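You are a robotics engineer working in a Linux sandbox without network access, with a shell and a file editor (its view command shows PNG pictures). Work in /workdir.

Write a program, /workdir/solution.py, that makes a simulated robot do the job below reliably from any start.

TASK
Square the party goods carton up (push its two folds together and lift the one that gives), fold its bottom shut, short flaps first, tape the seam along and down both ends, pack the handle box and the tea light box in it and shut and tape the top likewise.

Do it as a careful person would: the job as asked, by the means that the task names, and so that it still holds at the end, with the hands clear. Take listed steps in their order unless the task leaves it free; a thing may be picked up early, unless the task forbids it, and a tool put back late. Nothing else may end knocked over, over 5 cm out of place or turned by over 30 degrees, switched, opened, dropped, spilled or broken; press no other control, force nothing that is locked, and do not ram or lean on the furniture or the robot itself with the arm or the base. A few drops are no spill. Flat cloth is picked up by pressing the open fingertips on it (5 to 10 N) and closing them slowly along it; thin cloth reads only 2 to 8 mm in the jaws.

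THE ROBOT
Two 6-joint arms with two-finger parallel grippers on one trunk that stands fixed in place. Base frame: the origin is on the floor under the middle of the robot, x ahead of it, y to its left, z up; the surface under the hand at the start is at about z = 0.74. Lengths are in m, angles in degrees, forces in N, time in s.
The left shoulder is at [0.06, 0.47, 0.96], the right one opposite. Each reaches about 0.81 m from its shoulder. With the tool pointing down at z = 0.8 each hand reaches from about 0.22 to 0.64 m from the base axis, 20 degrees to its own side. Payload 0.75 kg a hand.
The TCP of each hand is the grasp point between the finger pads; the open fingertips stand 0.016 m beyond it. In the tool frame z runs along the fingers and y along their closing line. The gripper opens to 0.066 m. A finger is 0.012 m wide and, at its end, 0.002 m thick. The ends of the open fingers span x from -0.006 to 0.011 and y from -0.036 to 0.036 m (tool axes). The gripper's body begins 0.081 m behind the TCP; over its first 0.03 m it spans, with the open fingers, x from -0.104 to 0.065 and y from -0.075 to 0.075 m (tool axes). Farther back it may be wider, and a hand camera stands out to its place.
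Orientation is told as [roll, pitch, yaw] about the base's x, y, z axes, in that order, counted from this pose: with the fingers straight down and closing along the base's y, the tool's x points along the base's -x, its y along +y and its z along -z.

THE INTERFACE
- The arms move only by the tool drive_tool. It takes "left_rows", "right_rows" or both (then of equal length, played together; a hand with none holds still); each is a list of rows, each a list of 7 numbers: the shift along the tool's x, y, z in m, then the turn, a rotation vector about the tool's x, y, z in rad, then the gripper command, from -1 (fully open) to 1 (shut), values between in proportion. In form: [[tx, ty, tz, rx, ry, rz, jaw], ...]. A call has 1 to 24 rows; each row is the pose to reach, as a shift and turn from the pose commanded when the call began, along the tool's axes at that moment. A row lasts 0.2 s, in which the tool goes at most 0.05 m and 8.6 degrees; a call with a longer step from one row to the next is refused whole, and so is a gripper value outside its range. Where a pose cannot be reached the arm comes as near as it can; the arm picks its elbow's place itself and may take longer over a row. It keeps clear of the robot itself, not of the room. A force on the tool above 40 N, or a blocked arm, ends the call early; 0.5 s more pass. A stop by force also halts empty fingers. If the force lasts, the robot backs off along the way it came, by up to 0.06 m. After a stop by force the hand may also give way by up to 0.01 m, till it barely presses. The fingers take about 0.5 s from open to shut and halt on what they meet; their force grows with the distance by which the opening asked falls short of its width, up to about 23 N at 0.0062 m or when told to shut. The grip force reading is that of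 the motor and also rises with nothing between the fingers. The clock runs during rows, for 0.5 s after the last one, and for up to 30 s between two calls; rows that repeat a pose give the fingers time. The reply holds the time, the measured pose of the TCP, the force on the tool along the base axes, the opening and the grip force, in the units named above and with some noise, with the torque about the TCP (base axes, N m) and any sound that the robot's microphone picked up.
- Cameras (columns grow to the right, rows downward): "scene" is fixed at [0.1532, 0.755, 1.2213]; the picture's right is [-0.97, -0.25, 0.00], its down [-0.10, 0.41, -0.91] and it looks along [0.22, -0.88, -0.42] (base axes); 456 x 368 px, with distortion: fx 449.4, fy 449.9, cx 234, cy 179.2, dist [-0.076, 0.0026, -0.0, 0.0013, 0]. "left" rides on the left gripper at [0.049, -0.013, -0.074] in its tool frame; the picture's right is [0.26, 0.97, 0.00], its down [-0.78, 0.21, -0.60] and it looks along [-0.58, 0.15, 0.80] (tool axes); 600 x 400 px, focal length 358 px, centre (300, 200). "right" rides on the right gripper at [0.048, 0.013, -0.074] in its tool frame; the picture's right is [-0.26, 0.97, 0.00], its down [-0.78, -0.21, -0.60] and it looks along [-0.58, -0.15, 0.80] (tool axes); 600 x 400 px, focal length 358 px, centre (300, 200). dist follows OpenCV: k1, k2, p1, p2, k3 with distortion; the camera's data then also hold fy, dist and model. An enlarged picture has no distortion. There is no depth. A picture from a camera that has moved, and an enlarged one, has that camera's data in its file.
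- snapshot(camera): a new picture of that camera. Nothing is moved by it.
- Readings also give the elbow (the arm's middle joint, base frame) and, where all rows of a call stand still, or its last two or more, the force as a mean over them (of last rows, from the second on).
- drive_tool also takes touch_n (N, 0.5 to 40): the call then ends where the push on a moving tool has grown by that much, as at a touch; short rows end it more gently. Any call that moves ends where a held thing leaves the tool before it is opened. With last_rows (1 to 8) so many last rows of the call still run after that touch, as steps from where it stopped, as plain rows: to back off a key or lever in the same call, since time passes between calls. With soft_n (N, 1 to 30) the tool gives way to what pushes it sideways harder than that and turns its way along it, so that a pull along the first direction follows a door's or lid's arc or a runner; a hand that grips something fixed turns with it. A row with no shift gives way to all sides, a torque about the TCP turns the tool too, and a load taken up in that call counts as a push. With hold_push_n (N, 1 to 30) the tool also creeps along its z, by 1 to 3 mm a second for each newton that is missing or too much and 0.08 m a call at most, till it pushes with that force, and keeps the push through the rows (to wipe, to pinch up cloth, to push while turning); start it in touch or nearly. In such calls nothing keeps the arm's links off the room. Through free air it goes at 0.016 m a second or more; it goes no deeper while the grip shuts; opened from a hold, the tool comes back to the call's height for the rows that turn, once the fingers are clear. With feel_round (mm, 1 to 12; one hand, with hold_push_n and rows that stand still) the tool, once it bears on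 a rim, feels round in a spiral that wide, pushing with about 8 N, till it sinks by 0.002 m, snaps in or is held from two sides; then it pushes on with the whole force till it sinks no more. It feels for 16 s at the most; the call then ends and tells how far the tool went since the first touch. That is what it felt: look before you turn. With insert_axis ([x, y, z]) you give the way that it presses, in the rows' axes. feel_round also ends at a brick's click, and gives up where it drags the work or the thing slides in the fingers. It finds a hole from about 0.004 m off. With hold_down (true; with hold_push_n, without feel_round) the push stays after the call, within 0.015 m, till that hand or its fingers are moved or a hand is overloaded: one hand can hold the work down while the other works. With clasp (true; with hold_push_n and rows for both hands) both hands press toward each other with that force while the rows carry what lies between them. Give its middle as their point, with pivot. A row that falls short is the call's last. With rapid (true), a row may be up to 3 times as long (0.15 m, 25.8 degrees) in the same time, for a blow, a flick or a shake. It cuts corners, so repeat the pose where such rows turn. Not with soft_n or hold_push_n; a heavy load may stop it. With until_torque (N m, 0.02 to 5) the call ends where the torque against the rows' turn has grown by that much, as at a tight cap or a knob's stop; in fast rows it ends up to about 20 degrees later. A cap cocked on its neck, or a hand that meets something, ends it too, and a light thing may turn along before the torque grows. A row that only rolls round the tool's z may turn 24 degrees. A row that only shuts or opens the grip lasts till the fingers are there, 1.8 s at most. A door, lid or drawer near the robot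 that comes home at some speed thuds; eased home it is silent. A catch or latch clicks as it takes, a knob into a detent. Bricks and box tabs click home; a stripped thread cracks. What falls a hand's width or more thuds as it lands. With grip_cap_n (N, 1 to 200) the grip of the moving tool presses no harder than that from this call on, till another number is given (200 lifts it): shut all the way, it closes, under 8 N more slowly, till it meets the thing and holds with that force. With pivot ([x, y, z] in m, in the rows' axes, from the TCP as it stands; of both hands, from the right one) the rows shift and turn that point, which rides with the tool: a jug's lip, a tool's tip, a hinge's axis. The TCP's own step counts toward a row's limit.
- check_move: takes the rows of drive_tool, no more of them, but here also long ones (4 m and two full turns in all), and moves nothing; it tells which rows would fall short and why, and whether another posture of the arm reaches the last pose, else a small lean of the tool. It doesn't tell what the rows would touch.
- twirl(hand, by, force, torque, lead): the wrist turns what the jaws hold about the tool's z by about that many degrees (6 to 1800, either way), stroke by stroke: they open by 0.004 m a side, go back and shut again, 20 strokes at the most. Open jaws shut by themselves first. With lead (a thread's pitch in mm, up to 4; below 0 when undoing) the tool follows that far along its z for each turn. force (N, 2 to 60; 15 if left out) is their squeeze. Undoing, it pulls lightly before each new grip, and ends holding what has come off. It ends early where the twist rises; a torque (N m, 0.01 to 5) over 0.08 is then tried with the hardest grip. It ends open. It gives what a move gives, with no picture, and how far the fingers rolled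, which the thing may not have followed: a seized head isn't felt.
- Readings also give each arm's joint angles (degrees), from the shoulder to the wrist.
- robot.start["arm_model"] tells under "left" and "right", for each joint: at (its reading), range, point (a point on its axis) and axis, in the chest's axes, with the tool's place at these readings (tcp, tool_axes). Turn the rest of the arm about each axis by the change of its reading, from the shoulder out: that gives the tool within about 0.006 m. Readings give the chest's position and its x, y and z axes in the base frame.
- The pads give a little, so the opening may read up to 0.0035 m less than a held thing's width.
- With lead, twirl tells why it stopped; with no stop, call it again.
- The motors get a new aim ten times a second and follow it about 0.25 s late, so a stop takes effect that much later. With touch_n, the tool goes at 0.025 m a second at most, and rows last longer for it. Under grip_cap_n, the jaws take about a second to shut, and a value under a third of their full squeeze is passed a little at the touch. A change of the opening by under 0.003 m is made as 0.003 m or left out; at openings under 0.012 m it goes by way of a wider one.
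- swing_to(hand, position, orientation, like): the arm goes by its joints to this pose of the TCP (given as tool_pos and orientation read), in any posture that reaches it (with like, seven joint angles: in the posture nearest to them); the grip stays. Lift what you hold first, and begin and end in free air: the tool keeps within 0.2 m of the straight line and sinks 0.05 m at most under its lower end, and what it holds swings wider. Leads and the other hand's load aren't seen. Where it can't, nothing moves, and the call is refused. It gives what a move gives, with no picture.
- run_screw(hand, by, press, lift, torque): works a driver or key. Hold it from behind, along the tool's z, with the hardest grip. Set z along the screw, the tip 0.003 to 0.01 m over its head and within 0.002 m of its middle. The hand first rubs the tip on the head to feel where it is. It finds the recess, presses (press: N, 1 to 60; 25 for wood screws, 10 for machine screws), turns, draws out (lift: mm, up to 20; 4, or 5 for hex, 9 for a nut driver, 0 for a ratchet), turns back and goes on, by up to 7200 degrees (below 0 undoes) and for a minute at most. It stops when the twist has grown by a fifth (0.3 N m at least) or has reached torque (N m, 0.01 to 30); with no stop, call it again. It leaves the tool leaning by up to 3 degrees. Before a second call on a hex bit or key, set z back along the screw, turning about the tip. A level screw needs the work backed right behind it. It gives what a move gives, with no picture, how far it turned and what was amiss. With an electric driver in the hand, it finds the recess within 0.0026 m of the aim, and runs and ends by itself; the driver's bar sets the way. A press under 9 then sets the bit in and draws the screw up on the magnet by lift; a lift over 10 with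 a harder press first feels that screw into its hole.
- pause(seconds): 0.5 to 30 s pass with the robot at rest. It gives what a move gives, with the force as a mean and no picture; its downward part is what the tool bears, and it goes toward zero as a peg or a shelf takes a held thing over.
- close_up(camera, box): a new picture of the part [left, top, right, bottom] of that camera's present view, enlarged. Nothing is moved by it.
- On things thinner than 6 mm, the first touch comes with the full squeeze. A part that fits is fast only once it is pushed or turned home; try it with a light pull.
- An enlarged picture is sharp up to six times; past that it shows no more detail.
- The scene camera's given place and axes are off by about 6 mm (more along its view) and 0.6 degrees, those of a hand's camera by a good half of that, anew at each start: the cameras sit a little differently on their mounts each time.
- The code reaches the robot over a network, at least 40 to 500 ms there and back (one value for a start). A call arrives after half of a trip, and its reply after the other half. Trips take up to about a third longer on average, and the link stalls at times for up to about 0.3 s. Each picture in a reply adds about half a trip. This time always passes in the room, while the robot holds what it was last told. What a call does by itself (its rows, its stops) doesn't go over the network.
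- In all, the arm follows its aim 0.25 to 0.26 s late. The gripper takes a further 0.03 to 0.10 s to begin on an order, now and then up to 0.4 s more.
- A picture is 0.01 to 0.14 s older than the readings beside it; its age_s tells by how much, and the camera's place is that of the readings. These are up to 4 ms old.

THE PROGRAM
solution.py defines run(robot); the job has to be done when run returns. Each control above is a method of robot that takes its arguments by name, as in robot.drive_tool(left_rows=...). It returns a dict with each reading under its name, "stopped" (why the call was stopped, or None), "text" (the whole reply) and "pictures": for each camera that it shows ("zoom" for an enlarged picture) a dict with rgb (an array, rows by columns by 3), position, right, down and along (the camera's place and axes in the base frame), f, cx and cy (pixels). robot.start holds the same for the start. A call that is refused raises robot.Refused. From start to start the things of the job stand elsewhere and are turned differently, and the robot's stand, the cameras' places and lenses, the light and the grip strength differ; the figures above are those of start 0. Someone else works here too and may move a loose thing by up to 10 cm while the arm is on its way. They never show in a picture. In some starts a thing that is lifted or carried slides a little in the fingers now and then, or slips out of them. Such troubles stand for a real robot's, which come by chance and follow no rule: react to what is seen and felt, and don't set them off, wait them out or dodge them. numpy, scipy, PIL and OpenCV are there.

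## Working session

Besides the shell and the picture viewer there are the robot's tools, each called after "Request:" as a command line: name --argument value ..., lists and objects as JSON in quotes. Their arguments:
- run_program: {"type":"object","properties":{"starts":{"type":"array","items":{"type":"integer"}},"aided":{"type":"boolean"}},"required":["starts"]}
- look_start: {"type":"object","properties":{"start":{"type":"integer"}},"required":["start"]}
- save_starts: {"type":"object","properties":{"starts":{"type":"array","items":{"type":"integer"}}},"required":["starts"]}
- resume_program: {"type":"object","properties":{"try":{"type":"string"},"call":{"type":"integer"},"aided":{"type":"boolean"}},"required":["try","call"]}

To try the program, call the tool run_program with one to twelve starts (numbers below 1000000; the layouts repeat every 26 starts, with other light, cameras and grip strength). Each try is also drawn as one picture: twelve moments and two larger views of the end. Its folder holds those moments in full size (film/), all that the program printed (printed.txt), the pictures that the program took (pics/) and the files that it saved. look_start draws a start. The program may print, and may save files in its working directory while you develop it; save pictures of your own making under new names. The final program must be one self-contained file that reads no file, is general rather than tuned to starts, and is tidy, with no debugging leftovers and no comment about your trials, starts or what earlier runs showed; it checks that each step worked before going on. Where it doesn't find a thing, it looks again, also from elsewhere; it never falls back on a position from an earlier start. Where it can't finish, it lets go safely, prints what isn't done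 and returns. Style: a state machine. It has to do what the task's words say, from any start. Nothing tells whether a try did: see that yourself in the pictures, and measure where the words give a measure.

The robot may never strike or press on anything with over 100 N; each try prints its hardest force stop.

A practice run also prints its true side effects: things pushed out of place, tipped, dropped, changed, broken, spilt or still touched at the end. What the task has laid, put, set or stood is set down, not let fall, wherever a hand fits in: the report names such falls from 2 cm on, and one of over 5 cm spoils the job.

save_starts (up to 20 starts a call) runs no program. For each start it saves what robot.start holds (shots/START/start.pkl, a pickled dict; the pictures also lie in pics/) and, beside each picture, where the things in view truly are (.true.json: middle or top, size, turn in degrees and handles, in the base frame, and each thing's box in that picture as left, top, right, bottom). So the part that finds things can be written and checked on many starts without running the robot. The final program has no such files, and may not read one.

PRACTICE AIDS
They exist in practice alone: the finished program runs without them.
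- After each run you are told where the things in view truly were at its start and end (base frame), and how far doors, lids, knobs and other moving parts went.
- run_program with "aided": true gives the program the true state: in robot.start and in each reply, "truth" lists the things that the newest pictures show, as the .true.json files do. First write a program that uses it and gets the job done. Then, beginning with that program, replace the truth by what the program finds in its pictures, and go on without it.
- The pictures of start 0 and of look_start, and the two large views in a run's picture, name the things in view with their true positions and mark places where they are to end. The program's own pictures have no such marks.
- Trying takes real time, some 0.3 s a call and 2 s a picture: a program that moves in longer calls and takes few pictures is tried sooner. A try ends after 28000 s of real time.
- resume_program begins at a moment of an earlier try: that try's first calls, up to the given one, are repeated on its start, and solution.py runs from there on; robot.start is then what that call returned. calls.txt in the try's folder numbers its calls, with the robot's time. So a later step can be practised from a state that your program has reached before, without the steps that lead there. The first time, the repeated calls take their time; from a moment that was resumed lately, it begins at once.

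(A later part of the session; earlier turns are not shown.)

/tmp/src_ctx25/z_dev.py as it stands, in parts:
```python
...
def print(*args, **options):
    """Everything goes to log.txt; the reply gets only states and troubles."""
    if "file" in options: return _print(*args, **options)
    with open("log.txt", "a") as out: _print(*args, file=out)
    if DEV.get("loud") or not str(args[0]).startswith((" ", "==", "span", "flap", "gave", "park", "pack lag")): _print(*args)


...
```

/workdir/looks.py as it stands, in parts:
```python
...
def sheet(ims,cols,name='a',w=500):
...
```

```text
truly, at the start (base frame, m): handle box middle [0.262, 0.004, 0.759], turned 120.0 degrees; party goods carton inside top [0.218, -0.247, 0.828], turned -80.0 degrees; tea light box middle [0.486, 0.066, 0.758], turned -108.0 degrees; small bucket middle [0.41, 0.544, 0.794], turned -102.0 degrees; small bucket middle [0.425, 0.712, 0.794], turned -76.0 degrees; cord end middle [0.237, 0.473, 0.746], turned 180.0 degrees; cord end middle [0.191, 0.473, 0.746], turned 0.0 degrees; party goods carton back wall middle [0.3, -0.406, 0.752], turned to 178.0 degrees (shut 90.0, open 0.0); party goods carton back top flap middle [0.402, -0.389, 0.752], turned to 0.0 degrees (shut 90.0, open 0.0); party goods carton back bottom flap middle [0.198, -0.423, 0.752], turned to 0.0 degrees (shut 90.0, open 0.0); party goods carton front top flap middle [0.374, -0.221, 0.742], turned to 0.0 degrees (shut 90.0, open 0.0); party goods carton left wall middle [0.266, -0.204, 0.749], turned to 2.0 degrees (shut 90.0, open 0.0); party goods carton front bottom flap middle [0.169, -0.256, 0.742], turned to 0.0 degrees (shut 90.0, open 0.0); blue tape gun middle [0.404, -0.639, 0.769], turned 3.0 degrees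; party goods carton left top flap middle [0.364, -0.187, 0.749], turned to 0.0 degrees (shut 90.0, open 0.0); party goods carton left bottom flap middle [0.167, -0.22, 0.749], turned to 0.0 degrees (shut 90.0, open 0.0)
truly, at the end (base frame, m): party goods carton middle [0.365, -0.201, 0.802], turned 166.0 degrees; party goods carton back top flap middle [0.399, -0.075, 0.863], turned to 90.2 degrees (shut 90.0, open 0.0); party goods carton back wall middle [0.41, -0.033, 0.802], turned to 89.6 degrees (shut 90.0, open 0.0); party goods carton left top flap middle [0.464, -0.136, 0.859], turned to 90.5 degrees (shut 90.0, open 0.0); party goods carton right top flap middle [0.311, -0.098, 0.858], turned to 91.6 degrees (shut 90.0, open 0.0); party goods carton front top flap middle [0.376, -0.159, 0.863], turned to 90.3 degrees (shut 90.0, open 0.0); party goods carton left wall middle [0.506, -0.147, 0.802], turned to 90.4 degrees (shut 90.0, open 0.0); party goods carton right wall middle [0.269, -0.087, 0.802], turned to 90.4 degrees (shut 90.0, open 0.0)
truly, parts that move: party goods carton back wall turns from 90 (shut) to 0 (open) degrees: 178 at the start, 45 to 178 on the way, 89.6 at the end; party goods carton back top flap turns from 90 (shut) to 0 (open) degrees: 0 at the start, -15.7 to 90.4 on the way, 90.2 at the end; party goods carton back bottom flap turns from 90 (shut) to 0 (open) degrees: 0 at the start, -5.7 to 90.6 on the way, 90 at the end; party goods carton front top flap turns from 90 (shut) to 0 (open) degrees: 0 at the start, -14 to 90.4 on the way, 90.3 at the end; party goods carton left wall turns from 90 (shut) to 0 (open) degrees: 2 at the start, 2 to 135 on the way, 90.4 at the end; party goods carton front bottom flap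 turns from 90 (shut) to 0 (open) degrees: 0 at the start, -4.7 to 90.6 on the way, 90 at the end; party goods carton left top flap turns from 90 (shut) to 0 (open) degrees: 0 at the start, -2.3 to 149.2 on the way, 90.5 at the end; party goods carton left bottom flap turns from 90 (shut) to 0 (open) degrees: 0 at the start, -1.9 to 161.2 on the way, 89.8 at the end
square_up: stopped in row 2 (right hand): the force on the tool passed its limit at 40 N (the readings are from after the stop)
rips {'far': 4, 'top': 14, 'near': 5}
pack handle box -0.0032016813189376103 [-2.1  1.1  5.9]
pack tea light box 0.0010713516481419827 [ 4.9 -8.7  8.5]
rips {'far': 4, 'top': 11, 'near': 4}
END top None []

start 218: the program ran to its end; ended at 1333 s after 711 calls; force stops 0; side effects: none; picture: runs/167_start218/film.png
truly, at the start (base frame, m): party goods carton middle [0.489, -0.229, 0.742], turned -90.0 degrees; handle box middle [0.34, 0.103, 0.759], turned 109.0 degrees; party goods carton inside top [0.434, -0.229, 0.828], turned -90.0 degrees; tea light box middle [0.475, 0.004, 0.758], turned 88.0 degrees; party goods carton back bottom flap middle [0.385, -0.399, 0.752], turned to 0.0 degrees (shut 90.0, open 0.0); party goods carton back wall middle [0.488, -0.399, 0.752], turned to 178.0 degrees (shut 90.0, open 0.0); party goods carton right bottom flap middle [0.388, -0.434, 0.745], turned to -0.0 degrees (shut 90.0, open 0.0); party goods carton front bottom flap middle [0.385, -0.229, 0.742], turned to 0.0 degrees (shut 90.0, open 0.0); party goods carton left bottom flap middle [0.389, -0.194, 0.749], turned to 0.0 degrees (shut 90.0, open 0.0); party goods carton left wall middle [0.489, -0.194, 0.749], turned to 2.0 degrees (shut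 90.0, open 0.0); party goods carton back top flap middle [0.592, -0.399, 0.752], turned to 0.0 degrees (shut 90.0, open 0.0); party goods carton front top flap middle [0.593, -0.229, 0.742], turned to 0.0 degrees (shut 90.0, open 0.0); party goods carton left top flap middle [0.589, -0.194, 0.749], turned to 0.0 degrees (shut 90.0, open 0.0); blue tape gun middle [0.454, -0.651, 0.769], turned 10.0 degrees; carton leaflet middle [0.814, -0.285, 0.873], turned -90.0 degrees
truly, at the end (base frame, m): party goods carton middle [0.373, -0.201, 0.802], turned 164.0 degrees; party goods carton back top flap middle [0.404, -0.074, 0.863], turned to 90.3 degrees (shut 90.0, open 0.0); party goods carton back wall middle [0.415, -0.032, 0.802], turned to 91.5 degrees (shut 90.0, open 0.0); party goods carton left top flap middle [0.47, -0.139, 0.858], turned to 90.9 degrees (shut 90.0, open 0.0); party goods carton right top flap middle [0.318, -0.094, 0.857], turned to 92.4 degrees (shut 90.0, open 0.0); party goods carton front top flap middle [0.384, -0.159, 0.863], turned to 90.3 degrees (shut 90.0, open 0.0); party goods carton left wall middle [0.511, -0.149, 0.802], turned to 88.5 degrees (shut 90.0, open 0.0); party goods carton right wall middle [0.277, -0.084, 0.802], turned to 88.5 degrees (shut 90.0, open 0.0)
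truly, parts that move: party goods carton back bottom flap turns from 90 (shut) to 0 (open) degrees: 0 at the start, -2.2 to 90.6 on the way, 90.1 at the end; party goods carton back wall turns from 90 (shut) to 0 (open) degrees: 178 at the start, 46 to 178 on the way, 91.5 at the end; party goods carton right bottom flap turns from 90 (shut) to 0 (open) degrees: -0 at the start, -0.9 to 163.9 on the way, 89.7 at the end; party goods carton front bottom flap turns from 90 (shut) to 0 (open) degrees: 0 at the start, -3.6 to 90.8 on the way, 90.1 at the end; party goods carton left bottom flap turns from 90 (shut) to 0 (open) degrees: 0 at the start, 0 to 164.7 on the way, 89.7 at the end; party goods carton left wall turns from 90 (shut) to 0 (open) degrees: 2 at the start, 2 to 134 on the way, 88.5 at the end; party goods carton back top flap turns from 90 (shut) to 0 (open) degrees: 0 at the start, -12.1 to 90.4 on the way, 90.3 at the end; party goods carton front top flap turns from 90 (shut) to 0 (open) degrees: 0 at the start, -11 to 90.5 on the way, 90.3 at the end
make_room: the tea light box lies out of reach
make_room: stopped in row 5 (left hand): the held thing left the tool
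rips {'far': 4, 'top': 11, 'near': 3}
pack handle box -0.0033016813189377103 [-3.1  4.4  4.7]
pack tea light box 0.004971351648141997 [-10.3  16.6  12.1]
rips {'far': 4, 'top': 11, 'near': 4}
END top None []

start 221: the program ran to its end; ended at 1411 s after 689 calls; force stops 0; side effects: none; picture: runs/167_start221/film.png
truly, at the start (base frame, m): party goods carton middle [0.43, -0.03, 0.742], turned -90.0 degrees; handle box middle [0.366, 0.178, 0.759], turned 103.0 degrees; party goods carton inside top [0.375, -0.03, 0.828], turned -90.0 degrees; tea light box middle [0.586, 0.275, 0.758], turned 90.0 degrees; party goods carton left wall middle [0.43, 0.005, 0.749], turned to 2.0 degrees (shut 90.0, open 0.0); party goods carton left bottom flap middle [0.33, 0.005, 0.749], turned to 0.0 degrees (shut 90.0, open 0.0); party goods carton front bottom flap middle [0.326, -0.03, 0.742], turned to 0.0 degrees (shut 90.0, open 0.0); party goods carton left top flap middle [0.53, 0.005, 0.749], turned to 0.0 degrees (shut 90.0, open 0.0); party goods carton back bottom flap middle [0.326, -0.2, 0.752], turned to 0.0 degrees (shut 90.0, open 0.0); party goods carton front top flap middle [0.534, -0.03, 0.742], turned to 0.0 degrees (shut 90.0, open 0.0); party goods carton back wall middle [0.43, -0.2, 0.752], turned to 178.0 degrees (shut 90.0, open 0.0); party goods carton back top flap middle [0.534, -0.2, 0.752], turned to 0.0 degrees (shut 90.0, open 0.0)
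truly, at the end (base frame, m): party goods carton middle [0.377, -0.187, 0.802], turned 161.0 degrees; party goods carton back top flap middle [0.413, -0.062, 0.863], turned to 90.2 degrees (shut 90.0, open 0.0); party goods carton back wall middle [0.427, -0.021, 0.802], turned to 92.3 degrees (shut 90.0, open 0.0); party goods carton right top flap middle [0.328, -0.077, 0.856], turned to 94.0 degrees (shut 90.0, open 0.0); party goods carton left top flap middle [0.476, -0.131, 0.859], turned to 89.9 degrees (shut 90.0, open 0.0); party goods carton front top flap middle [0.391, -0.146, 0.863], turned to 90.2 degrees (shut 90.0, open 0.0); party goods carton right wall middle [0.287, -0.064, 0.802], turned to 87.7 degrees (shut 90.0, open 0.0); party goods carton left wall middle [0.517, -0.143, 0.802], turned to 87.7 degrees (shut 90.0, open 0.0); blue tape gun middle [0.442, -0.492, 0.769], turned 10.0 degrees
truly, parts that move: party goods carton left wall turns from 90 (shut) to 0 (open) degrees: 2 at the start, 2 to 129.1 on the way, 87.7 at the end; party goods carton left bottom flap turns from 90 (shut) to 0 (open) degrees: 0 at the start, 0 to 167.5 on the way, 89.8 at the end; party goods carton front bottom flap turns from 90 (shut) to 0 (open) degrees: 0 at the start, -2.7 to 90.5 on the way, 90 at the end; party goods carton left top flap turns from 90 (shut) to 0 (open) degrees: 0 at the start, -0.1 to 148.5 on the way, 89.9 at the end; party goods carton back bottom flap turns from 90 (shut) to 0 (open) degrees: 0 at the start, -3 to 90.4 on the way, 89.9 at the end; party goods carton front top flap turns from 90 (shut) to 0 (open) degrees: 0 at the start, -7.1 to 90.4 on the way, 90.2 at the end; party goods carton back wall turns from 90 (shut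) to 0 (open) degrees: 178 at the start, 50.9 to 178 on the way, 92.3 at the end; party goods carton back top flap turns from 90 (shut) to 0 (open) degrees: 0 at the start, -6.9 to 90.4 on the way, 90.2 at the end
rips {'far': 3, 'top': 11, 'near': 3}
pack handle box -0.0028016813189375434 [ 0.6 -3.6  1.3]
pack tea light box 0.006771351648142021 [-0.5  2.3 10.3]
rips {'far': 3, 'top': 10, 'near': 4}
END top None []

start 222: the program ran to its end; ended at 1286 s after 688 calls; force stops 0; side effects: none; picture: runs/167_start222/film.png
truly, at the start (base frame, m): party goods carton middle [0.442, -0.072, 0.742], turned -72.0 degrees; handle box middle [0.407, 0.299, 0.759], turned 96.0 degrees; party goods carton inside top [0.39, -0.089, 0.828], turned -72.0 degrees; tea light box middle [0.561, 0.269, 0.758], turned 33.0 degrees; party goods carton left bottom flap middle [0.336, -0.07, 0.749], turned to 0.0 degrees (shut 90.0, open 0.0); party goods carton front bottom flap middle [0.343, -0.104, 0.742], turned to 0.0 degrees (shut 90.0, open 0.0); party goods carton left wall middle [0.431, -0.039, 0.749], turned to 2.0 degrees (shut 90.0, open 0.0); party goods carton back bottom flap middle [0.396, -0.266, 0.752], turned to 0.0 degrees (shut 90.0, open 0.0); party goods carton left top flap middle [0.526, -0.008, 0.749], turned to 0.0 degrees (shut 90.0, open 0.0); party goods carton front top flap middle [0.541, -0.04, 0.742], turned to 0.0 degrees (shut 90.0, open 0.0); party goods carton back wall middle [0.495, -0.234, 0.752], turned to 178.0 degrees (shut 90.0, open 0.0)
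truly, at the end (base frame, m): party goods carton middle [0.385, -0.186, 0.802], turned 168.0 degrees; party goods carton back top flap middle [0.417, -0.06, 0.863], turned to 90.1 degrees (shut 90.0, open 0.0); party goods carton back wall middle [0.426, -0.017, 0.802], turned to 88.5 degrees (shut 90.0, open 0.0); party goods carton left top flap middle [0.483, -0.117, 0.857], turned to 93.0 degrees (shut 90.0, open 0.0); party goods carton right top flap middle [0.328, -0.087, 0.859], turned to 90.6 degrees (shut 90.0, open 0.0); party goods carton front top flap middle [0.394, -0.144, 0.863], turned to 90.3 degrees (shut 90.0, open 0.0); party goods carton left wall middle [0.525, -0.127, 0.802], turned to 91.5 degrees (shut 90.0, open 0.0); party goods carton right wall middle [0.286, -0.076, 0.802], turned to 91.5 degrees (shut 90.0, open 0.0); carton leaflet middle [0.752, -0.024, 0.873], turned -93.0 degrees
truly, parts that move: party goods carton left bottom flap turns from 90 (shut) to 0 (open) degrees: 0 at the start, -0.9 to 165.4 on the way, 89.8 at the end; party goods carton front bottom flap turns from 90 (shut) to 0 (open) degrees: 0 at the start, -3.9 to 90.5 on the way, 90 at the end; party goods carton left wall turns from 90 (shut) to 0 (open) degrees: 2 at the start, 2 to 135 on the way, 91.5 at the end; party goods carton back bottom flap turns from 90 (shut) to 0 (open) degrees: 0 at the start, -4.1 to 90.4 on the way, 90 at the end; party goods carton left top flap turns from 90 (shut) to 0 (open) degrees: 0 at the start, 0 to 167.3 on the way, 93 at the end; party goods carton front top flap turns from 90 (shut) to 0 (open) degrees: 0 at the start, -12.5 to 90.5 on the way, 90.3 at the end; party goods carton back wall turns from 90 (shut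) to 0 (open) degrees: 178 at the start, 45 to 178 on the way, 88.5 at the end; party goods carton back top flap turns from 90 (shut) to 0 (open) degrees: -0 at the start, -13 to 90.4 on the way, 90.1 at the end
make_room: the tea light box is not seen
rips {'far': 4, 'top': 11, 'near': 3}
pack handle box -0.0013016813189375975 [-1.2  1.5  6.6]
pack tea light box 0.0015713516481420386 [-0.9  3.4  9.7]
rips {'far': 5, 'top': 11, 'near': 3}
END top None []

start 223: the program ran to its end; ended at 1244 s after 681 calls; force stops 0; side effects: none; picture: runs/167_start223/film.png
truly, at the start (base frame, m): party goods carton middle [0.295, -0.102, 0.742], turned -70.0 degrees; handle box middle [0.294, 0.181, 0.759], turned 98.0 degrees; party goods carton inside top [0.244, -0.121, 0.828], turned -70.0 degrees; tea light box middle [0.427, 0.163, 0.758], turned -115.0 degrees; party goods carton back wall middle [0.353, -0.262, 0.752], turned to 178.0 degrees (shut 90.0, open 0.0); party goods carton back top flap middle [0.451, -0.226, 0.752], turned to 0.0 degrees (shut 90.0, open 0.0); party goods carton back bottom flap middle [0.256, -0.297, 0.752], turned to 0.0 degrees (shut 90.0, open 0.0); party goods carton front top flap middle [0.393, -0.067, 0.742], turned to 0.0 degrees (shut 90.0, open 0.0); party goods carton left wall middle [0.283, -0.069, 0.749], turned to 2.0 degrees (shut 90.0, open 0.0); party goods carton left top flap middle [0.377, -0.035, 0.749], turned to 0.0 degrees (shut 90.0, open 0.0); party goods carton front bottom flap middle [0.198, -0.138, 0.742], turned to 0.0 degrees (shut 90.0, open 0.0); party goods carton left bottom flap middle [0.189, -0.104, 0.749], turned to 0.0 degrees (shut 90.0, open 0.0); carton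 leaflet middle [0.683, -0.224, 0.873], turned -87.0 degrees; blue tape gun middle [0.352, -0.547, 0.769], turned 4.0 degrees
truly, at the end (base frame, m): party goods carton middle [0.377, -0.198, 0.802], turned 165.0 degrees; party goods carton back top flap middle [0.407, -0.071, 0.863], turned to 90.2 degrees (shut 90.0, open 0.0); party goods carton back wall middle [0.419, -0.029, 0.802], turned to 91.3 degrees (shut 90.0, open 0.0); party goods carton left top flap middle [0.474, -0.135, 0.859], turned to 89.9 degrees (shut 90.0, open 0.0); party goods carton right top flap middle [0.322, -0.093, 0.859], turned to 90.5 degrees (shut 90.0, open 0.0); party goods carton front top flap middle [0.388, -0.156, 0.863], turned to 90.2 degrees (shut 90.0, open 0.0); party goods carton left wall middle [0.516, -0.145, 0.802], turned to 88.7 degrees (shut 90.0, open 0.0); party goods carton right wall middle [0.28, -0.082, 0.802], turned to 88.7 degrees (shut 90.0, open 0.0); blue tape gun middle [0.349, -0.541, 0.769], turned 3.0 degrees
truly, parts that move: party goods carton back wall turns from 90 (shut) to 0 (open) degrees: 178 at the start, 47.4 to 178 on the way, 91.3 at the end; party goods carton back top flap turns from 90 (shut) to 0 (open) degrees: 0 at the start, -14.6 to 90.3 on the way, 90.2 at the end; party goods carton back bottom flap turns from 90 (shut) to 0 (open) degrees: 0 at the start, -5.9 to 90.4 on the way, 90 at the end; party goods carton front top flap turns from 90 (shut) to 0 (open) degrees: 0 at the start, -13.5 to 90.3 on the way, 90.2 at the end; party goods carton left wall turns from 90 (shut) to 0 (open) degrees: 2 at the start, 2 to 132.6 on the way, 88.7 at the end; party goods carton left top flap turns from 90 (shut) to 0 (open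) degrees: 0 at the start, 0 to 148.9 on the way, 89.9 at the end; party goods carton front bottom flap turns from 90 (shut) to 0 (open) degrees: 0 at the start, -4.5 to 90.3 on the way, 90 at the end; party goods carton left bottom flap turns from 90 (shut) to 0 (open) degrees: 0 at the start, -2.4 to 162.3 on the way, 89.8 at the end
rips {'far': 4, 'top': 12, 'near': 3}
pack handle box -0.0026016813189376764 [-2.   4.5  6.7]
pack tea light box 0.0024713516481420505 [-2.1  1.5 10.1]
rips {'far': 5, 'top': 12, 'near': 3}
END top None []

start 225: the program ran to its end; ended at 1089 s after 656 calls; force stops 0; side effects: none; picture: runs/167_start225/film.png
truly, at the start (base frame, m): party goods carton middle [0.404, -0.048, 0.742], turned -80.0 degrees; handle box middle [0.32, 0.164, 0.759], turned 39.0 degrees; party goods carton inside top [0.35, -0.057, 0.828], turned -80.0 degrees; tea light box middle [0.522, 0.239, 0.758], turned -4.0 degrees; party goods carton left bottom flap middle [0.3, -0.03, 0.749], turned to 0.0 degrees (shut 90.0, open 0.0); party goods carton front bottom flap middle [0.302, -0.065, 0.742], turned to 0.0 degrees (shut 90.0, open 0.0); party goods carton left wall middle [0.398, -0.013, 0.749], turned to 2.0 degrees (shut 90.0, open 0.0); party goods carton back bottom flap middle [0.33, -0.233, 0.752], turned to 0.0 degrees (shut 90.0, open 0.0); party goods carton back wall middle [0.433, -0.215, 0.752], turned to 178.0 degrees (shut 90.0, open 0.0); party goods carton left top flap middle [0.497, 0.003, 0.749], turned to 0.0 degrees (shut 90.0, open 0.0); party goods carton front top flap middle [0.507, -0.031, 0.742], turned to 0.0 degrees (shut 90.0, open 0.0); party goods carton back top flap middle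 [0.535, -0.198, 0.752], turned to 0.0 degrees (shut 90.0, open 0.0)
truly, at the end (base frame, m): party goods carton middle [0.387, -0.182, 0.802], turned 167.0 degrees; party goods carton back top flap middle [0.411, -0.053, 0.863], turned to 90.3 degrees (shut 90.0, open 0.0); party goods carton back wall middle [0.42, -0.011, 0.802], turned to 91.5 degrees (shut 90.0, open 0.0); party goods carton left top flap middle [0.48, -0.114, 0.859], turned to 90.0 degrees (shut 90.0, open 0.0); party goods carton right top flap middle [0.327, -0.078, 0.858], turned to 91.3 degrees (shut 90.0, open 0.0); party goods carton front top flap middle [0.396, -0.139, 0.863], turned to 90.3 degrees (shut 90.0, open 0.0); party goods carton left wall middle [0.522, -0.123, 0.802], turned to 88.5 degrees (shut 90.0, open 0.0); party goods carton right wall middle [0.284, -0.07, 0.802], turned to 88.5 degrees (shut 90.0, open 0.0); blue tape gun middle [0.404, -0.493, 0.769], turned 11.0 degrees; carton leaflet middle [0.764, -0.135, 0.873], turned -90.0 degrees
truly, parts that move: party goods carton left bottom flap turns from 90 (shut) to 0 (open) degrees: 0 at the start, -0.5 to 162.7 on the way, 89.7 at the end; party goods carton front bottom flap turns from 90 (shut) to 0 (open) degrees: 0 at the start, -3.9 to 90.6 on the way, 90 at the end; party goods carton left wall turns from 90 (shut) to 0 (open) degrees: 2 at the start, 2 to 135 on the way, 88.5 at the end; party goods carton back bottom flap turns from 90 (shut) to 0 (open) degrees: 0 at the start, -4 to 90.4 on the way, 90 at the end; party goods carton back wall turns from 90 (shut) to 0 (open) degrees: 178 at the start, 45 to 178 on the way, 91.5 at the end; party goods carton left top flap turns from 90 (shut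) to 0 (open) degrees: 0 at the start, 0 to 149 on the way, 90 at the end; party goods carton front top flap turns from 90 (shut) to 0 (open) degrees: 0 at the start, -11.8 to 90.4 on the way, 90.3 at the end; party goods carton back top flap turns from 90 (shut) to 0 (open) degrees: 0 at the start, -11 to 90.4 on the way, 90.3 at the end
make_room: stopped in row 5 (left hand): the held thing left the tool
rips {'far': 3, 'top': 11, 'near': 3}
pack handle box -0.0022016813189376094 [ 1.  -1.5  6.1]
pack tea light box -0.001228648351857986 [-6.2  9.8  8.3]
rips {'far': 5, 'top': 10, 'near': 4}
END top None []

start 229: the program ran to its end; ended at 1600 s after 821 calls; force stops 1, the hardest at 40 N; side effects: none; picture: runs/167_start229/film.png
truly, at the start (base frame, m): party goods carton middle [0.421, -0.072, 0.742], turned -70.0 degrees; handle box middle [0.527, 0.256, 0.759], turned -52.0 degrees; party goods carton inside top [0.37, -0.091, 0.828], turned -70.0 degrees; tea light box middle [0.654, 0.102, 0.758], turned 23.0 degrees; party goods carton left bottom flap middle [0.315, -0.074, 0.749], turned to 0.0 degrees (shut 90.0, open 0.0); party goods carton front bottom flap middle [0.324, -0.108, 0.742], turned to 0.0 degrees (shut 90.0, open 0.0); cord end middle [0.341, 0.573, 0.746], turned 0.0 degrees; cord end middle [0.387, 0.573, 0.746], turned 180.0 degrees; party goods carton back bottom flap middle [0.383, -0.267, 0.752], turned to 0.0 degrees (shut 90.0, open 0.0); party goods carton left wall middle [0.409, -0.039, 0.749], turned to 2.0 degrees (shut 90.0, open 0.0); party goods carton back wall middle [0.48, -0.231, 0.752], turned to 178.0 degrees (shut 90.0, open 0.0); small bucket middle [0.56, 0.644, 0.794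], turned -102.0 degrees; small bucket middle [0.575, 0.812, 0.794], turned -76.0 degrees; party goods carton left top flap middle [0.502, -0.004, 0.749], turned to 0.0 degrees (shut 90.0, open 0.0); party goods carton front top flap middle [0.518, -0.035, 0.742], turned to 0.0 degrees (shut 90.0, open 0.0); party goods carton back top flap middle [0.578, -0.194, 0.752], turned to 0.0 degrees (shut 90.0, open 0.0)
truly, at the end (base frame, m): party goods carton middle [0.375, -0.199, 0.802], turned 167.0 degrees; party goods carton back top flap middle [0.398, -0.07, 0.863], turned to 90.4 degrees (shut 90.0, open 0.0); party goods carton back wall middle [0.407, -0.028, 0.802], turned to 92.3 degrees (shut 90.0, open 0.0); party goods carton left top flap middle [0.468, -0.132, 0.858], turned to 91.0 degrees (shut 90.0, open 0.0); party goods carton right top flap middle [0.315, -0.095, 0.855], turned to 95.2 degrees (shut 90.0, open 0.0); party goods carton front top flap middle [0.385, -0.157, 0.863], turned to 90.0 degrees (shut 90.0, open 0.0); party goods carton left wall middle [0.51, -0.14, 0.802], turned to 87.7 degrees (shut 90.0, open 0.0); party goods carton right wall middle [0.272, -0.087, 0.802], turned to 87.7 degrees (shut 90.0, open 0.0)
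truly, parts that move: party goods carton left bottom flap turns from 90 (shut) to 0 (open) degrees: 0 at the start, 0 to 169.6 on the way, 89.8 at the end; party goods carton front bottom flap turns from 90 (shut) to 0 (open) degrees: 0 at the start, -7.6 to 90.7 on the way, 90 at the end; party goods carton back bottom flap turns from 90 (shut) to 0 (open) degrees: 0 at the start, -1.5 to 90.4 on the way, 90 at the end; party goods carton left wall turns from 90 (shut) to 0 (open) degrees: 2 at the start, 2 to 133.9 on the way, 87.7 at the end; party goods carton back wall turns from 90 (shut) to 0 (open) degrees: 178 at the start, 46.1 to 178 on the way, 92.3 at the end; party goods carton left top flap turns from 90 (shut) to 0 (open) degrees: 0 at the start, -2 to 148.9 on the way, 91 at the end; party goods carton front top flap turns from 90 (shut) to 0 (open) degrees: 0 at the start, -13.1 to 90.4 on the way, 90 at the end; party goods carton back top flap turns from 90 (shut) to 0 (open) degrees: 0 at the start, -11.4 to 90.4 on the way, 90.4 at the end
rips {'far': 5, 'top': 13, 'near': 3}
pack handle box 0.0009983186810624822 [-2.   5.5  6.3]
pack tea light box 0.007271351648141966 [-8.3 13.9 15. ]
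fold_long_flaps: stopped in row 12 (left hand): the force on the tool passed its limit at 40 N (the readings are from after the stop)
rips {'far': 5, 'top': 11, 'near': 3}
END top None []

start 230: the program ran to its end; ended at 1223 s after 740 calls; force stops 0; side effects: none; picture: runs/167_start230/film.png
truly, at the start (base frame, m): party goods carton middle [0.386, -0.298, 0.742], turned -93.0 degrees; handle box middle [0.278, 0.023, 0.759], turned -6.0 degrees; party goods carton inside top [0.332, -0.295, 0.828], turned -93.0 degrees; tea light box middle [0.404, -0.06, 0.758], turned 87.0 degrees; party goods carton back bottom flap middle [0.275, -0.463, 0.752], turned to 0.0 degrees (shut 90.0, open 0.0); party goods carton back wall middle [0.379, -0.467, 0.752], turned to 178.0 degrees (shut 90.0, open 0.0); party goods carton front bottom flap middle [0.283, -0.293, 0.742], turned to 0.0 degrees (shut 90.0, open 0.0); party goods carton left bottom flap middle [0.288, -0.258, 0.749], turned to 0.0 degrees (shut 90.0, open 0.0); party goods carton left wall middle [0.388, -0.262, 0.749], turned to 2.0 degrees (shut 90.0, open 0.0); party goods carton back top flap middle [0.482, -0.472, 0.752], turned to 0.0 degrees (shut 90.0, open 0.0); party goods carton front top flap middle [0.49, -0.302, 0.742], turned to 0.0 degrees (shut 90.0, open 0.0); party goods carton left top flap middle [0.488, -0.267, 0.749], turned to 0.0 degrees (shut 90.0, open 0.0); blue tape gun middle [0.444, -0.684, 0.769], turned 20.0 degrees
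truly, at the end (base frame, m): party goods carton middle [0.38, -0.193, 0.802], turned 167.0 degrees; party goods carton back top flap middle [0.403, -0.064, 0.863], turned to 90.3 degrees (shut 90.0, open 0.0); party goods carton back wall middle [0.413, -0.022, 0.802], turned to 91.7 degrees (shut 90.0, open 0.0); party goods carton left top flap middle [0.473, -0.125, 0.859], turned to 90.8 degrees (shut 90.0, open 0.0); party goods carton right top flap middle [0.32, -0.089, 0.858], turned to 91.9 degrees (shut 90.0, open 0.0); party goods carton front top flap middle [0.389, -0.15, 0.863], turned to 90.1 degrees (shut 90.0, open 0.0); party goods carton left wall middle [0.515, -0.134, 0.802], turned to 88.3 degrees (shut 90.0, open 0.0); party goods carton right wall middle [0.277, -0.081, 0.802], turned to 88.3 degrees (shut 90.0, open 0.0)
truly, parts that move: party goods carton back bottom flap turns from 90 (shut) to 0 (open) degrees: 0 at the start, -3.3 to 90.3 on the way, 90 at the end; party goods carton back wall turns from 90 (shut) to 0 (open) degrees: 178 at the start, 45 to 178 on the way, 91.7 at the end; party goods carton front bottom flap turns from 90 (shut) to 0 (open) degrees: 0 at the start, -2.7 to 90.4 on the way, 90 at the end; party goods carton left bottom flap turns from 90 (shut) to 0 (open) degrees: 0 at the start, -0.2 to 163.6 on the way, 89.7 at the end; party goods carton left wall turns from 90 (shut) to 0 (open) degrees: 2 at the start, 2 to 135 on the way, 88.3 at the end; party goods carton back top flap turns from 90 (shut) to 0 (open) degrees: 0 at the start, -12.7 to 90.4 on the way, 90.3 at the end; party goods carton front top flap turns from 90 (shut) to 0 (open) degrees: 0 at the start, -9.7 to 90.3 on the way, 90.1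 at the end; party goods carton left top flap turns from 90 (shut) to 0 (open) degrees: 0 at the start, -0.3 to 164 on the way, 90.8 at the end
square_up: stopped in row 10 (right hand): the held thing left the tool
rips {'far': 4, 'top': 13, 'near': 3}
pack handle box 0.0006983186810624042 [-0.2  2.7  7.3]
pack tea light box -0.001428648351858075 [ 2.6 -2.7  5. ]
rips {'far': 5, 'top': 12, 'near': 4}
END top None []

start 232: the program ran to its end; ended at 1069 s after 650 calls; force stops 0; side effects: none; picture: runs/167_start232/film.png
truly, at the start (base frame, m): party goods carton middle [0.33, -0.03, 0.742], turned -90.0 degrees; handle box middle [0.246, 0.298, 0.759], turned -51.0 degrees; party goods carton inside top [0.275, -0.03, 0.828], turned -90.0 degrees; tea light box middle [0.484, 0.224, 0.758], turned 111.0 degrees; blue tape gun middle [0.354, -0.501, 0.769], turned 10.0 degrees; party goods carton left wall middle [0.33, 0.005, 0.749], turned to 2.0 degrees (shut 90.0, open 0.0); party goods carton left bottom flap middle [0.23, 0.005, 0.749], turned to 0.0 degrees (shut 90.0, open 0.0); party goods carton right top flap middle [0.43, -0.235, 0.745], turned to -0.0 degrees (shut 90.0, open 0.0); party goods carton left top flap middle [0.43, 0.005, 0.749], turned to 0.0 degrees (shut 90.0, open 0.0); party goods carton front bottom flap middle [0.226, -0.03, 0.742], turned to 0.0 degrees (shut 90.0, open 0.0); party goods carton back top flap middle [0.434, -0.2, 0.752], turned to 0.0 degrees (shut 90.0, open 0.0); party goods carton back wall middle [0.33, -0.2, 0.752], turned to 178.0 degrees (shut 90.0, open 0.0); party goods carton front top flap middle [0.434, -0.03, 0.742], turned to 0.0 degrees (shut 90.0, open 0.0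); party goods carton back bottom flap middle [0.226, -0.2, 0.752], turned to 0.0 degrees (shut 90.0, open 0.0)
truly, at the end (base frame, m): party goods carton middle [0.373, -0.201, 0.802], turned 166.0 degrees; party goods carton back top flap middle [0.403, -0.074, 0.863], turned to 90.3 degrees (shut 90.0, open 0.0); party goods carton back wall middle [0.413, -0.033, 0.802], turned to 91.0 degrees (shut 90.0, open 0.0); party goods carton left top flap middle [0.469, -0.137, 0.859], turned to 90.4 degrees (shut 90.0, open 0.0); party goods carton right top flap middle [0.317, -0.097, 0.858], turned to 90.9 degrees (shut 90.0, open 0.0); party goods carton front top flap middle [0.384, -0.16, 0.863], turned to 90.2 degrees (shut 90.0, open 0.0); party goods carton left wall middle [0.511, -0.147, 0.802], turned to 89.0 degrees (shut 90.0, open 0.0); party goods carton right wall middle [0.275, -0.087, 0.802], turned to 89.0 degrees (shut 90.0, open 0.0); blue tape gun middle [0.351, -0.501, 0.769], turned 10.0 degrees; carton leaflet middle [0.714, -0.135, 0.873], turned -90.0 degrees
truly, parts that move: party goods carton left wall turns from 90 (shut) to 0 (open) degrees: 2 at the start, 2 to 132.3 on the way, 89 at the end; party goods carton left bottom flap turns from 90 (shut) to 0 (open) degrees: 0 at the start, 0 to 163.7 on the way, 89.8 at the end; party goods carton right top flap turns from 90 (shut) to 0 (open) degrees: -0 at the start, -0 to 163.7 on the way, 90.9 at the end; party goods carton left top flap turns from 90 (shut) to 0 (open) degrees: 0 at the start, 0 to 148.8 on the way, 90.4 at the end; party goods carton front bottom flap turns from 90 (shut) to 0 (open) degrees: 0 at the start, -4 to 90.6 on the way, 90 at the end; party goods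 carton back top flap turns from 90 (shut) to 0 (open) degrees: 0 at the start, -10.7 to 90.3 on the way, 90.3 at the end; party goods carton back wall turns from 90 (shut) to 0 (open) degrees: 178 at the start, 47.7 to 178 on the way, 91 at the end; party goods carton front top flap turns from 90 (shut) to 0 (open) degrees: 0 at the start, -8.1 to 90.3 on the way, 90.2 at the end
rips {'far': 5, 'top': 12, 'near': 3}
pack handle box -0.004101681318937622 [ 2.3 -4.6 -0.1]
pack tea light box 0.0022713516481419616 [-7.4 10.4  9.8]
rips {'far': 4, 'top': 10, 'near': 3}
END top None []
```

View /workdir/runs/167_start229/film.png

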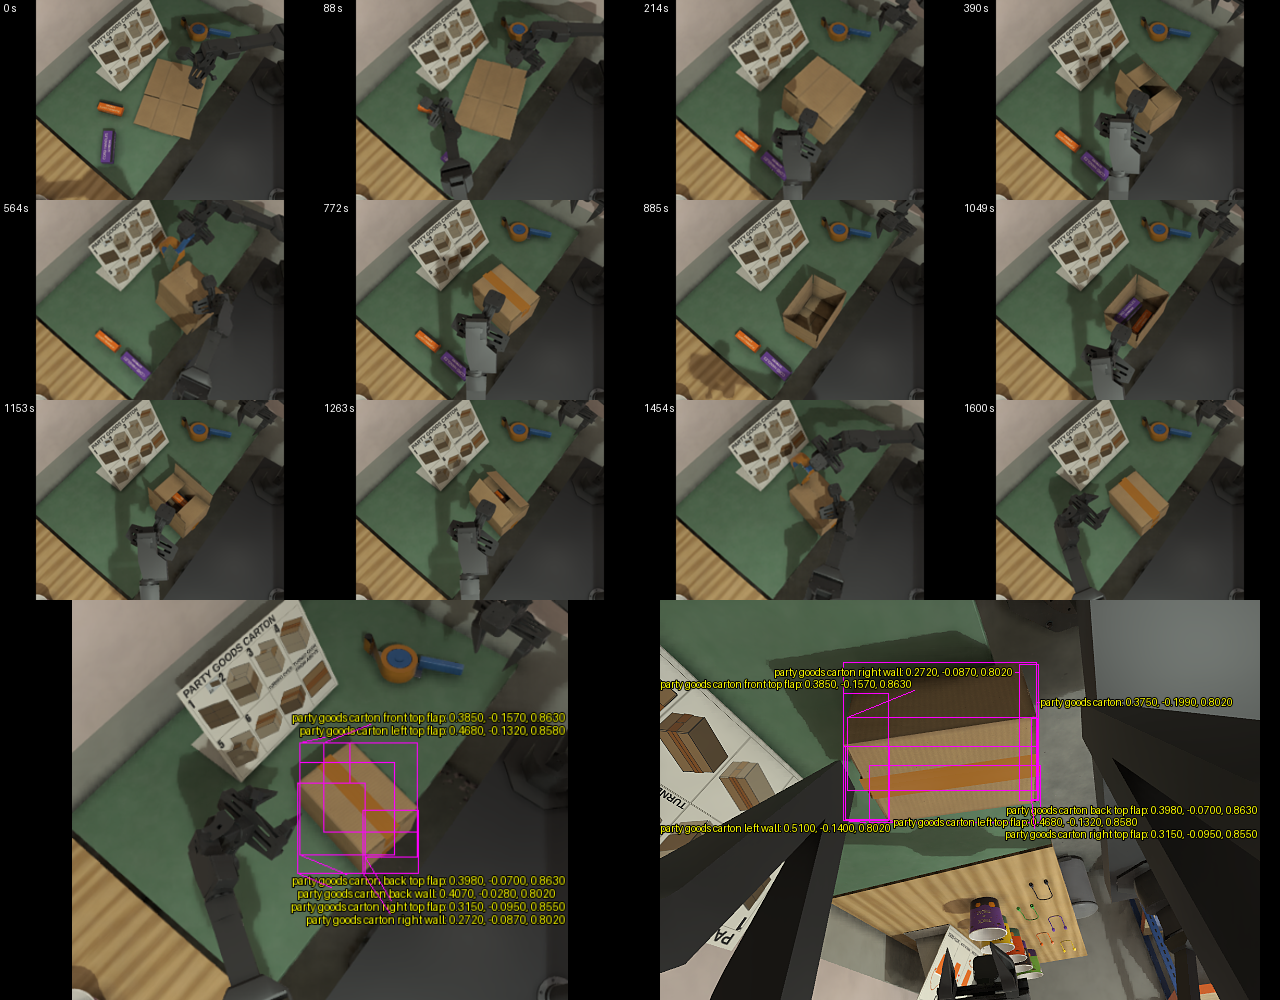

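```bash
cd /workdir && cp -r src /tmp/src_ctx26 && ls runs/167_start229 | grep -v "^look_\|^at_" ; ls runs/167_start229/film; ls runs/167_start229/pics | tail -5; cat looks.py
```

```text
calls.txt
film
film.png
log.txt
pics
printed.txt
solution.py
tape.txt
trace.txt
00_0s.png
01_88s.png
02_214s.png
03_390s.png
04_564s.png
05_772s.png
06_885s.png
07_1049s.png
08_1153s.png
09_1263s.png
10_1454s.png
11_1600s.png
867_right.png
868_scene.json
868_scene.png
871_left.json
871_left.png
import glob,pickle,sys,numpy as np
from PIL import Image, ImageDraw
def load(pattern):
    out=[]
    for f in sorted(glob.glob('/workdir/runs/'+pattern)):
        d=pickle.load(open(f,'rb')); d['file']=f[14:-4]; out.append(d)
    return out
def sheet(ims,cols,name='a',w=500):
    ims=[(Image.fromarray(np.ascontiguousarray(i).astype(np.uint8)).convert('RGB'),t) for i,t in ims]
    ims=[(i.resize((w,int(i.height*w/i.width)),Image.LANCZOS),t) for i,t in ims]
    h=max(i.height for i,_ in ims)
    W=Image.new('RGB',(w*cols,h*((len(ims)+cols-1)//cols)))
    for k,(i,t) in enumerate(ims):
        ImageDraw.Draw(i).text((3,3),t,fill=(255,255,0)); W.paste(i,((k%cols)*w,(k//cols)*h))
    W.save('/workdir/view/%s.png'%name)
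```

```bash
cd /workdir && cat > /tmp/ends.py <<'E'
import sys; sys.path.insert(0,'/workdir')
from vt import *
import glob
run=sys.argv[1]
ims=[]
for d in sorted(glob.glob('/workdir/runs/%s_start*'%run)):
    f=sorted(glob.glob(d+'/film/11_*.png'))[0]; im=np.array(Image.open(f).convert('RGB')); h,w=im.shape[:2]
    ims.append((im[:int(h*0.85),int(w*0.25):int(w*0.95)],d[-3:]))
sheet(ims,4,'a',380); print(im.shape)
E
python3 /tmp/ends.py 167
```

```text
(400, 640, 3)
```

View /workdir/view/a.png

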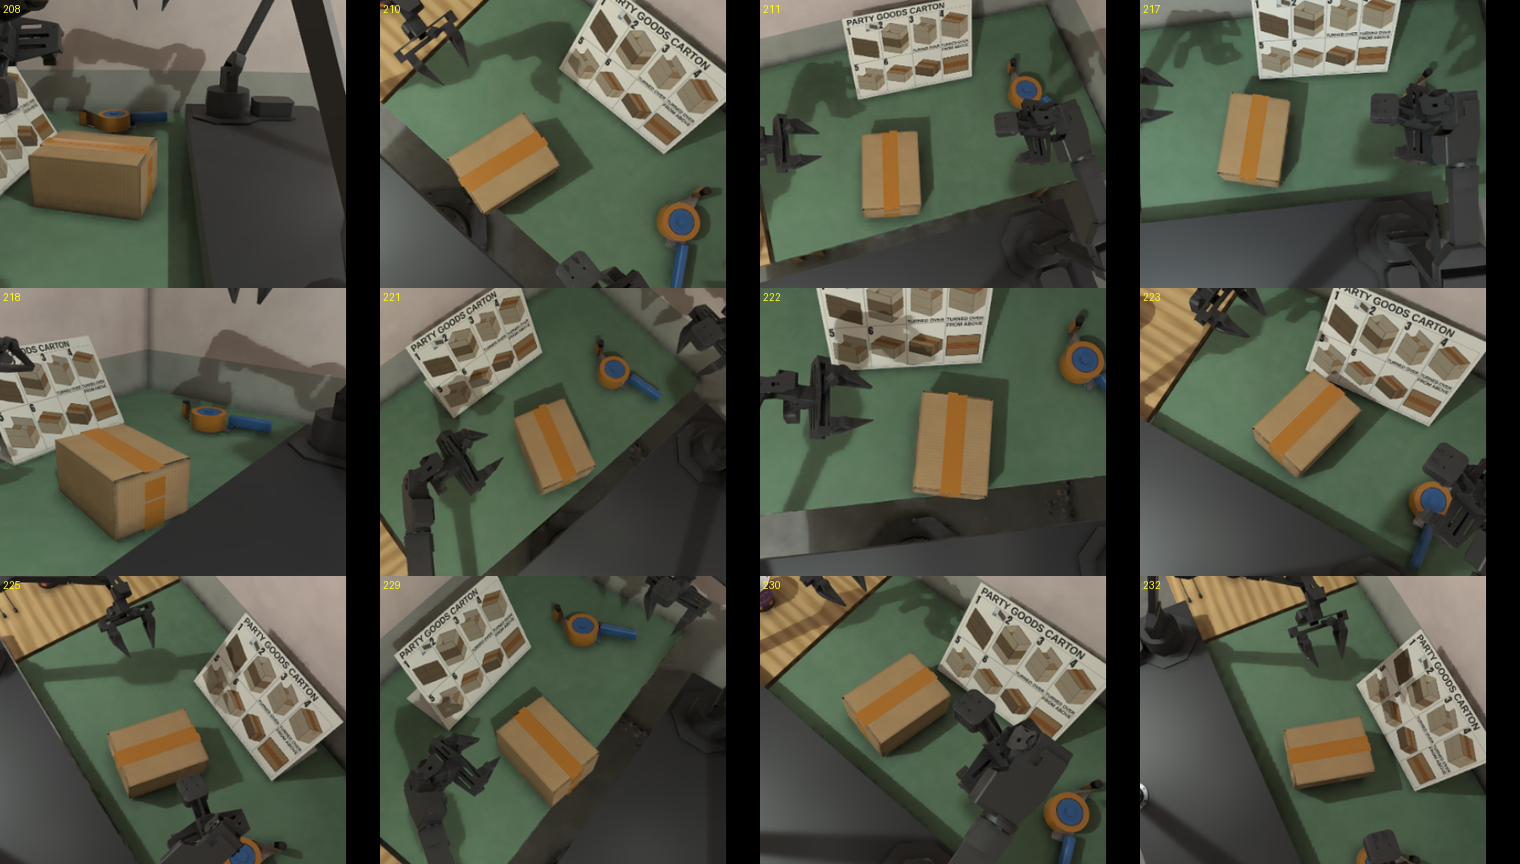

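```bash
cd /workdir && python3 - <<'E'
from vt import *
import glob
ims=[]
for s,box in ((218,(190,140,400,330)),(208,(170,130,380,290))):
    f=sorted(glob.glob('runs/167_start%d/film/11_*.png'%s))[0]; im=Image.open(f).convert('RGB').crop(box); ims.append((np.array(im),str(s)))
sheet(ims,2,'a',700)
E
grep -n "rip\|snap" runs/167_start218/tape.txt | tail -12 | cut -c1-120; echo; tail -22 runs/167_start218/tape.txt | cut -c1-120
```

```text
64:[658] (10 -12 33) side -2 read (-4 -2 2) est (-22 -1)  T0.86 w22.6  rip
66:[662] (44 -18 42) side -2 read (27 -1 -1) est (10 1)  T1.14 w22.7  rip
67:[664] (61 -19 46) side -3 read (44 0 -3) est (28 4)  T1.30 w22.7  rip
68:[670] (78 -20 51) side -5 read (62 -1 -4) est (46 2)  T1.44 w22.7  rip
69:[671] (95 -21 56) side -6 read (79 -2 -5) est (64 2)  T1.41 w22.7  rip
70:[672] (112 -21 57) side -7 read (99 -3 -6) est (83 1)  T1.28 w22.7  rip
71:[673] (129 -21 57) side -7 read (115 -4 -6) est (99 -1)  T1.39 w22.7  rip
80:[682] (111 -20 57) side -3 read (125 3 -36) est (110 6)  T-1.05 w22.7  snap, rip
82:[684] (104 -34 57) side -3 read (124 -1 -43) est (109 3)  T-1.29 w22.7  snap, rip
83:[685] (104 -16 57) side -3 read (124 0 -38) est (108 4)  T-1.71 w22.7  snap, rip
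85:[687] (104 8 57) side -3 read (123 -0 -13) est (108 3)  T-1.57 w22.8  rip
87:[689] (190 70 46) side -3 read (188 1 57) est (173 5)  T-0.43 w22.7  snap

[662] (44 -18 42) side -2 read (27 -1 -1) est (10 1)  T1.14 w22.7  rip
[664] (61 -19 46) side -3 read (44 0 -3) est (28 4)  T1.30 w22.7  rip
[670] (78 -20 51) side -5 read (62 -1 -4) est (46 2)  T1.44 w22.7  rip
[671] (95 -21 56) side -6 read (79 -2 -5) est (64 2)  T1.41 w22.7  rip
[672] (112 -21 57) side -7 read (99 -3 -6) est (83 1)  T1.28 w22.7  rip
[673] (129 -21 57) side -7 read (115 -4 -6) est (99 -1)  T1.39 w22.7  rip
[674] (137 -21 57) side -7 read (123 -5 -6) est (108 -1)  T1.38 w22.7 
[675] (145 -21 57) side -7 read (133 -6 -6) est (118 -2)  T1.34 w22.7 
[676] (153 -21 57) side -7 read (152 0 -24) est (136 4)  T-0.28 w22.3 
[677] (153 -20 57) side -7 read (151 1 -24) est (135 4)  T-0.28 w22.3 
[678] (139 -20 57) side -3 read (137 8 -32) est (121 11)  T-0.40 w22.3 
[679] (132 -20 57) side -3 read (131 6 -32) est (115 10)  T-0.36 w22.3 
[680] (125 -20 57) side -3 read (130 5 -33) est (115 9)  T-0.68 w22.3 
[681] (118 -20 57) side -3 read (129 4 -34) est (113 7)  T-0.84 w22.4 
[682] (111 -20 57) side -3 read (125 3 -36) est (110 6)  T-1.05 w22.7  snap, rip
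[683] (104 -20 57) side -3 read (125 2 -37) est (109 5)  T-1.28 w22.7 
[684] (104 -34 57) side -3 read (124 -1 -43) est (109 3)  T-1.29 w22.7  snap, rip
[685] (104 -16 57) side -3 read (124 0 -38) est (108 4)  T-1.71 w22.7  snap, rip
[686] (104 -4 57) side -3 read (124 0 -26) est (108 4)  T-1.67 w22.8 
[687] (104 8 57) side -3 read (123 -0 -13) est (108 3)  T-1.57 w22.8  rip
[688] (155 8 57) side -3 read (153 2 5) est (137 6)  T-0.51 w22.7 
[689] (190 70 46) side -3 read (188 1 57) est (173 5)  T-0.43 w22.7  snap
```

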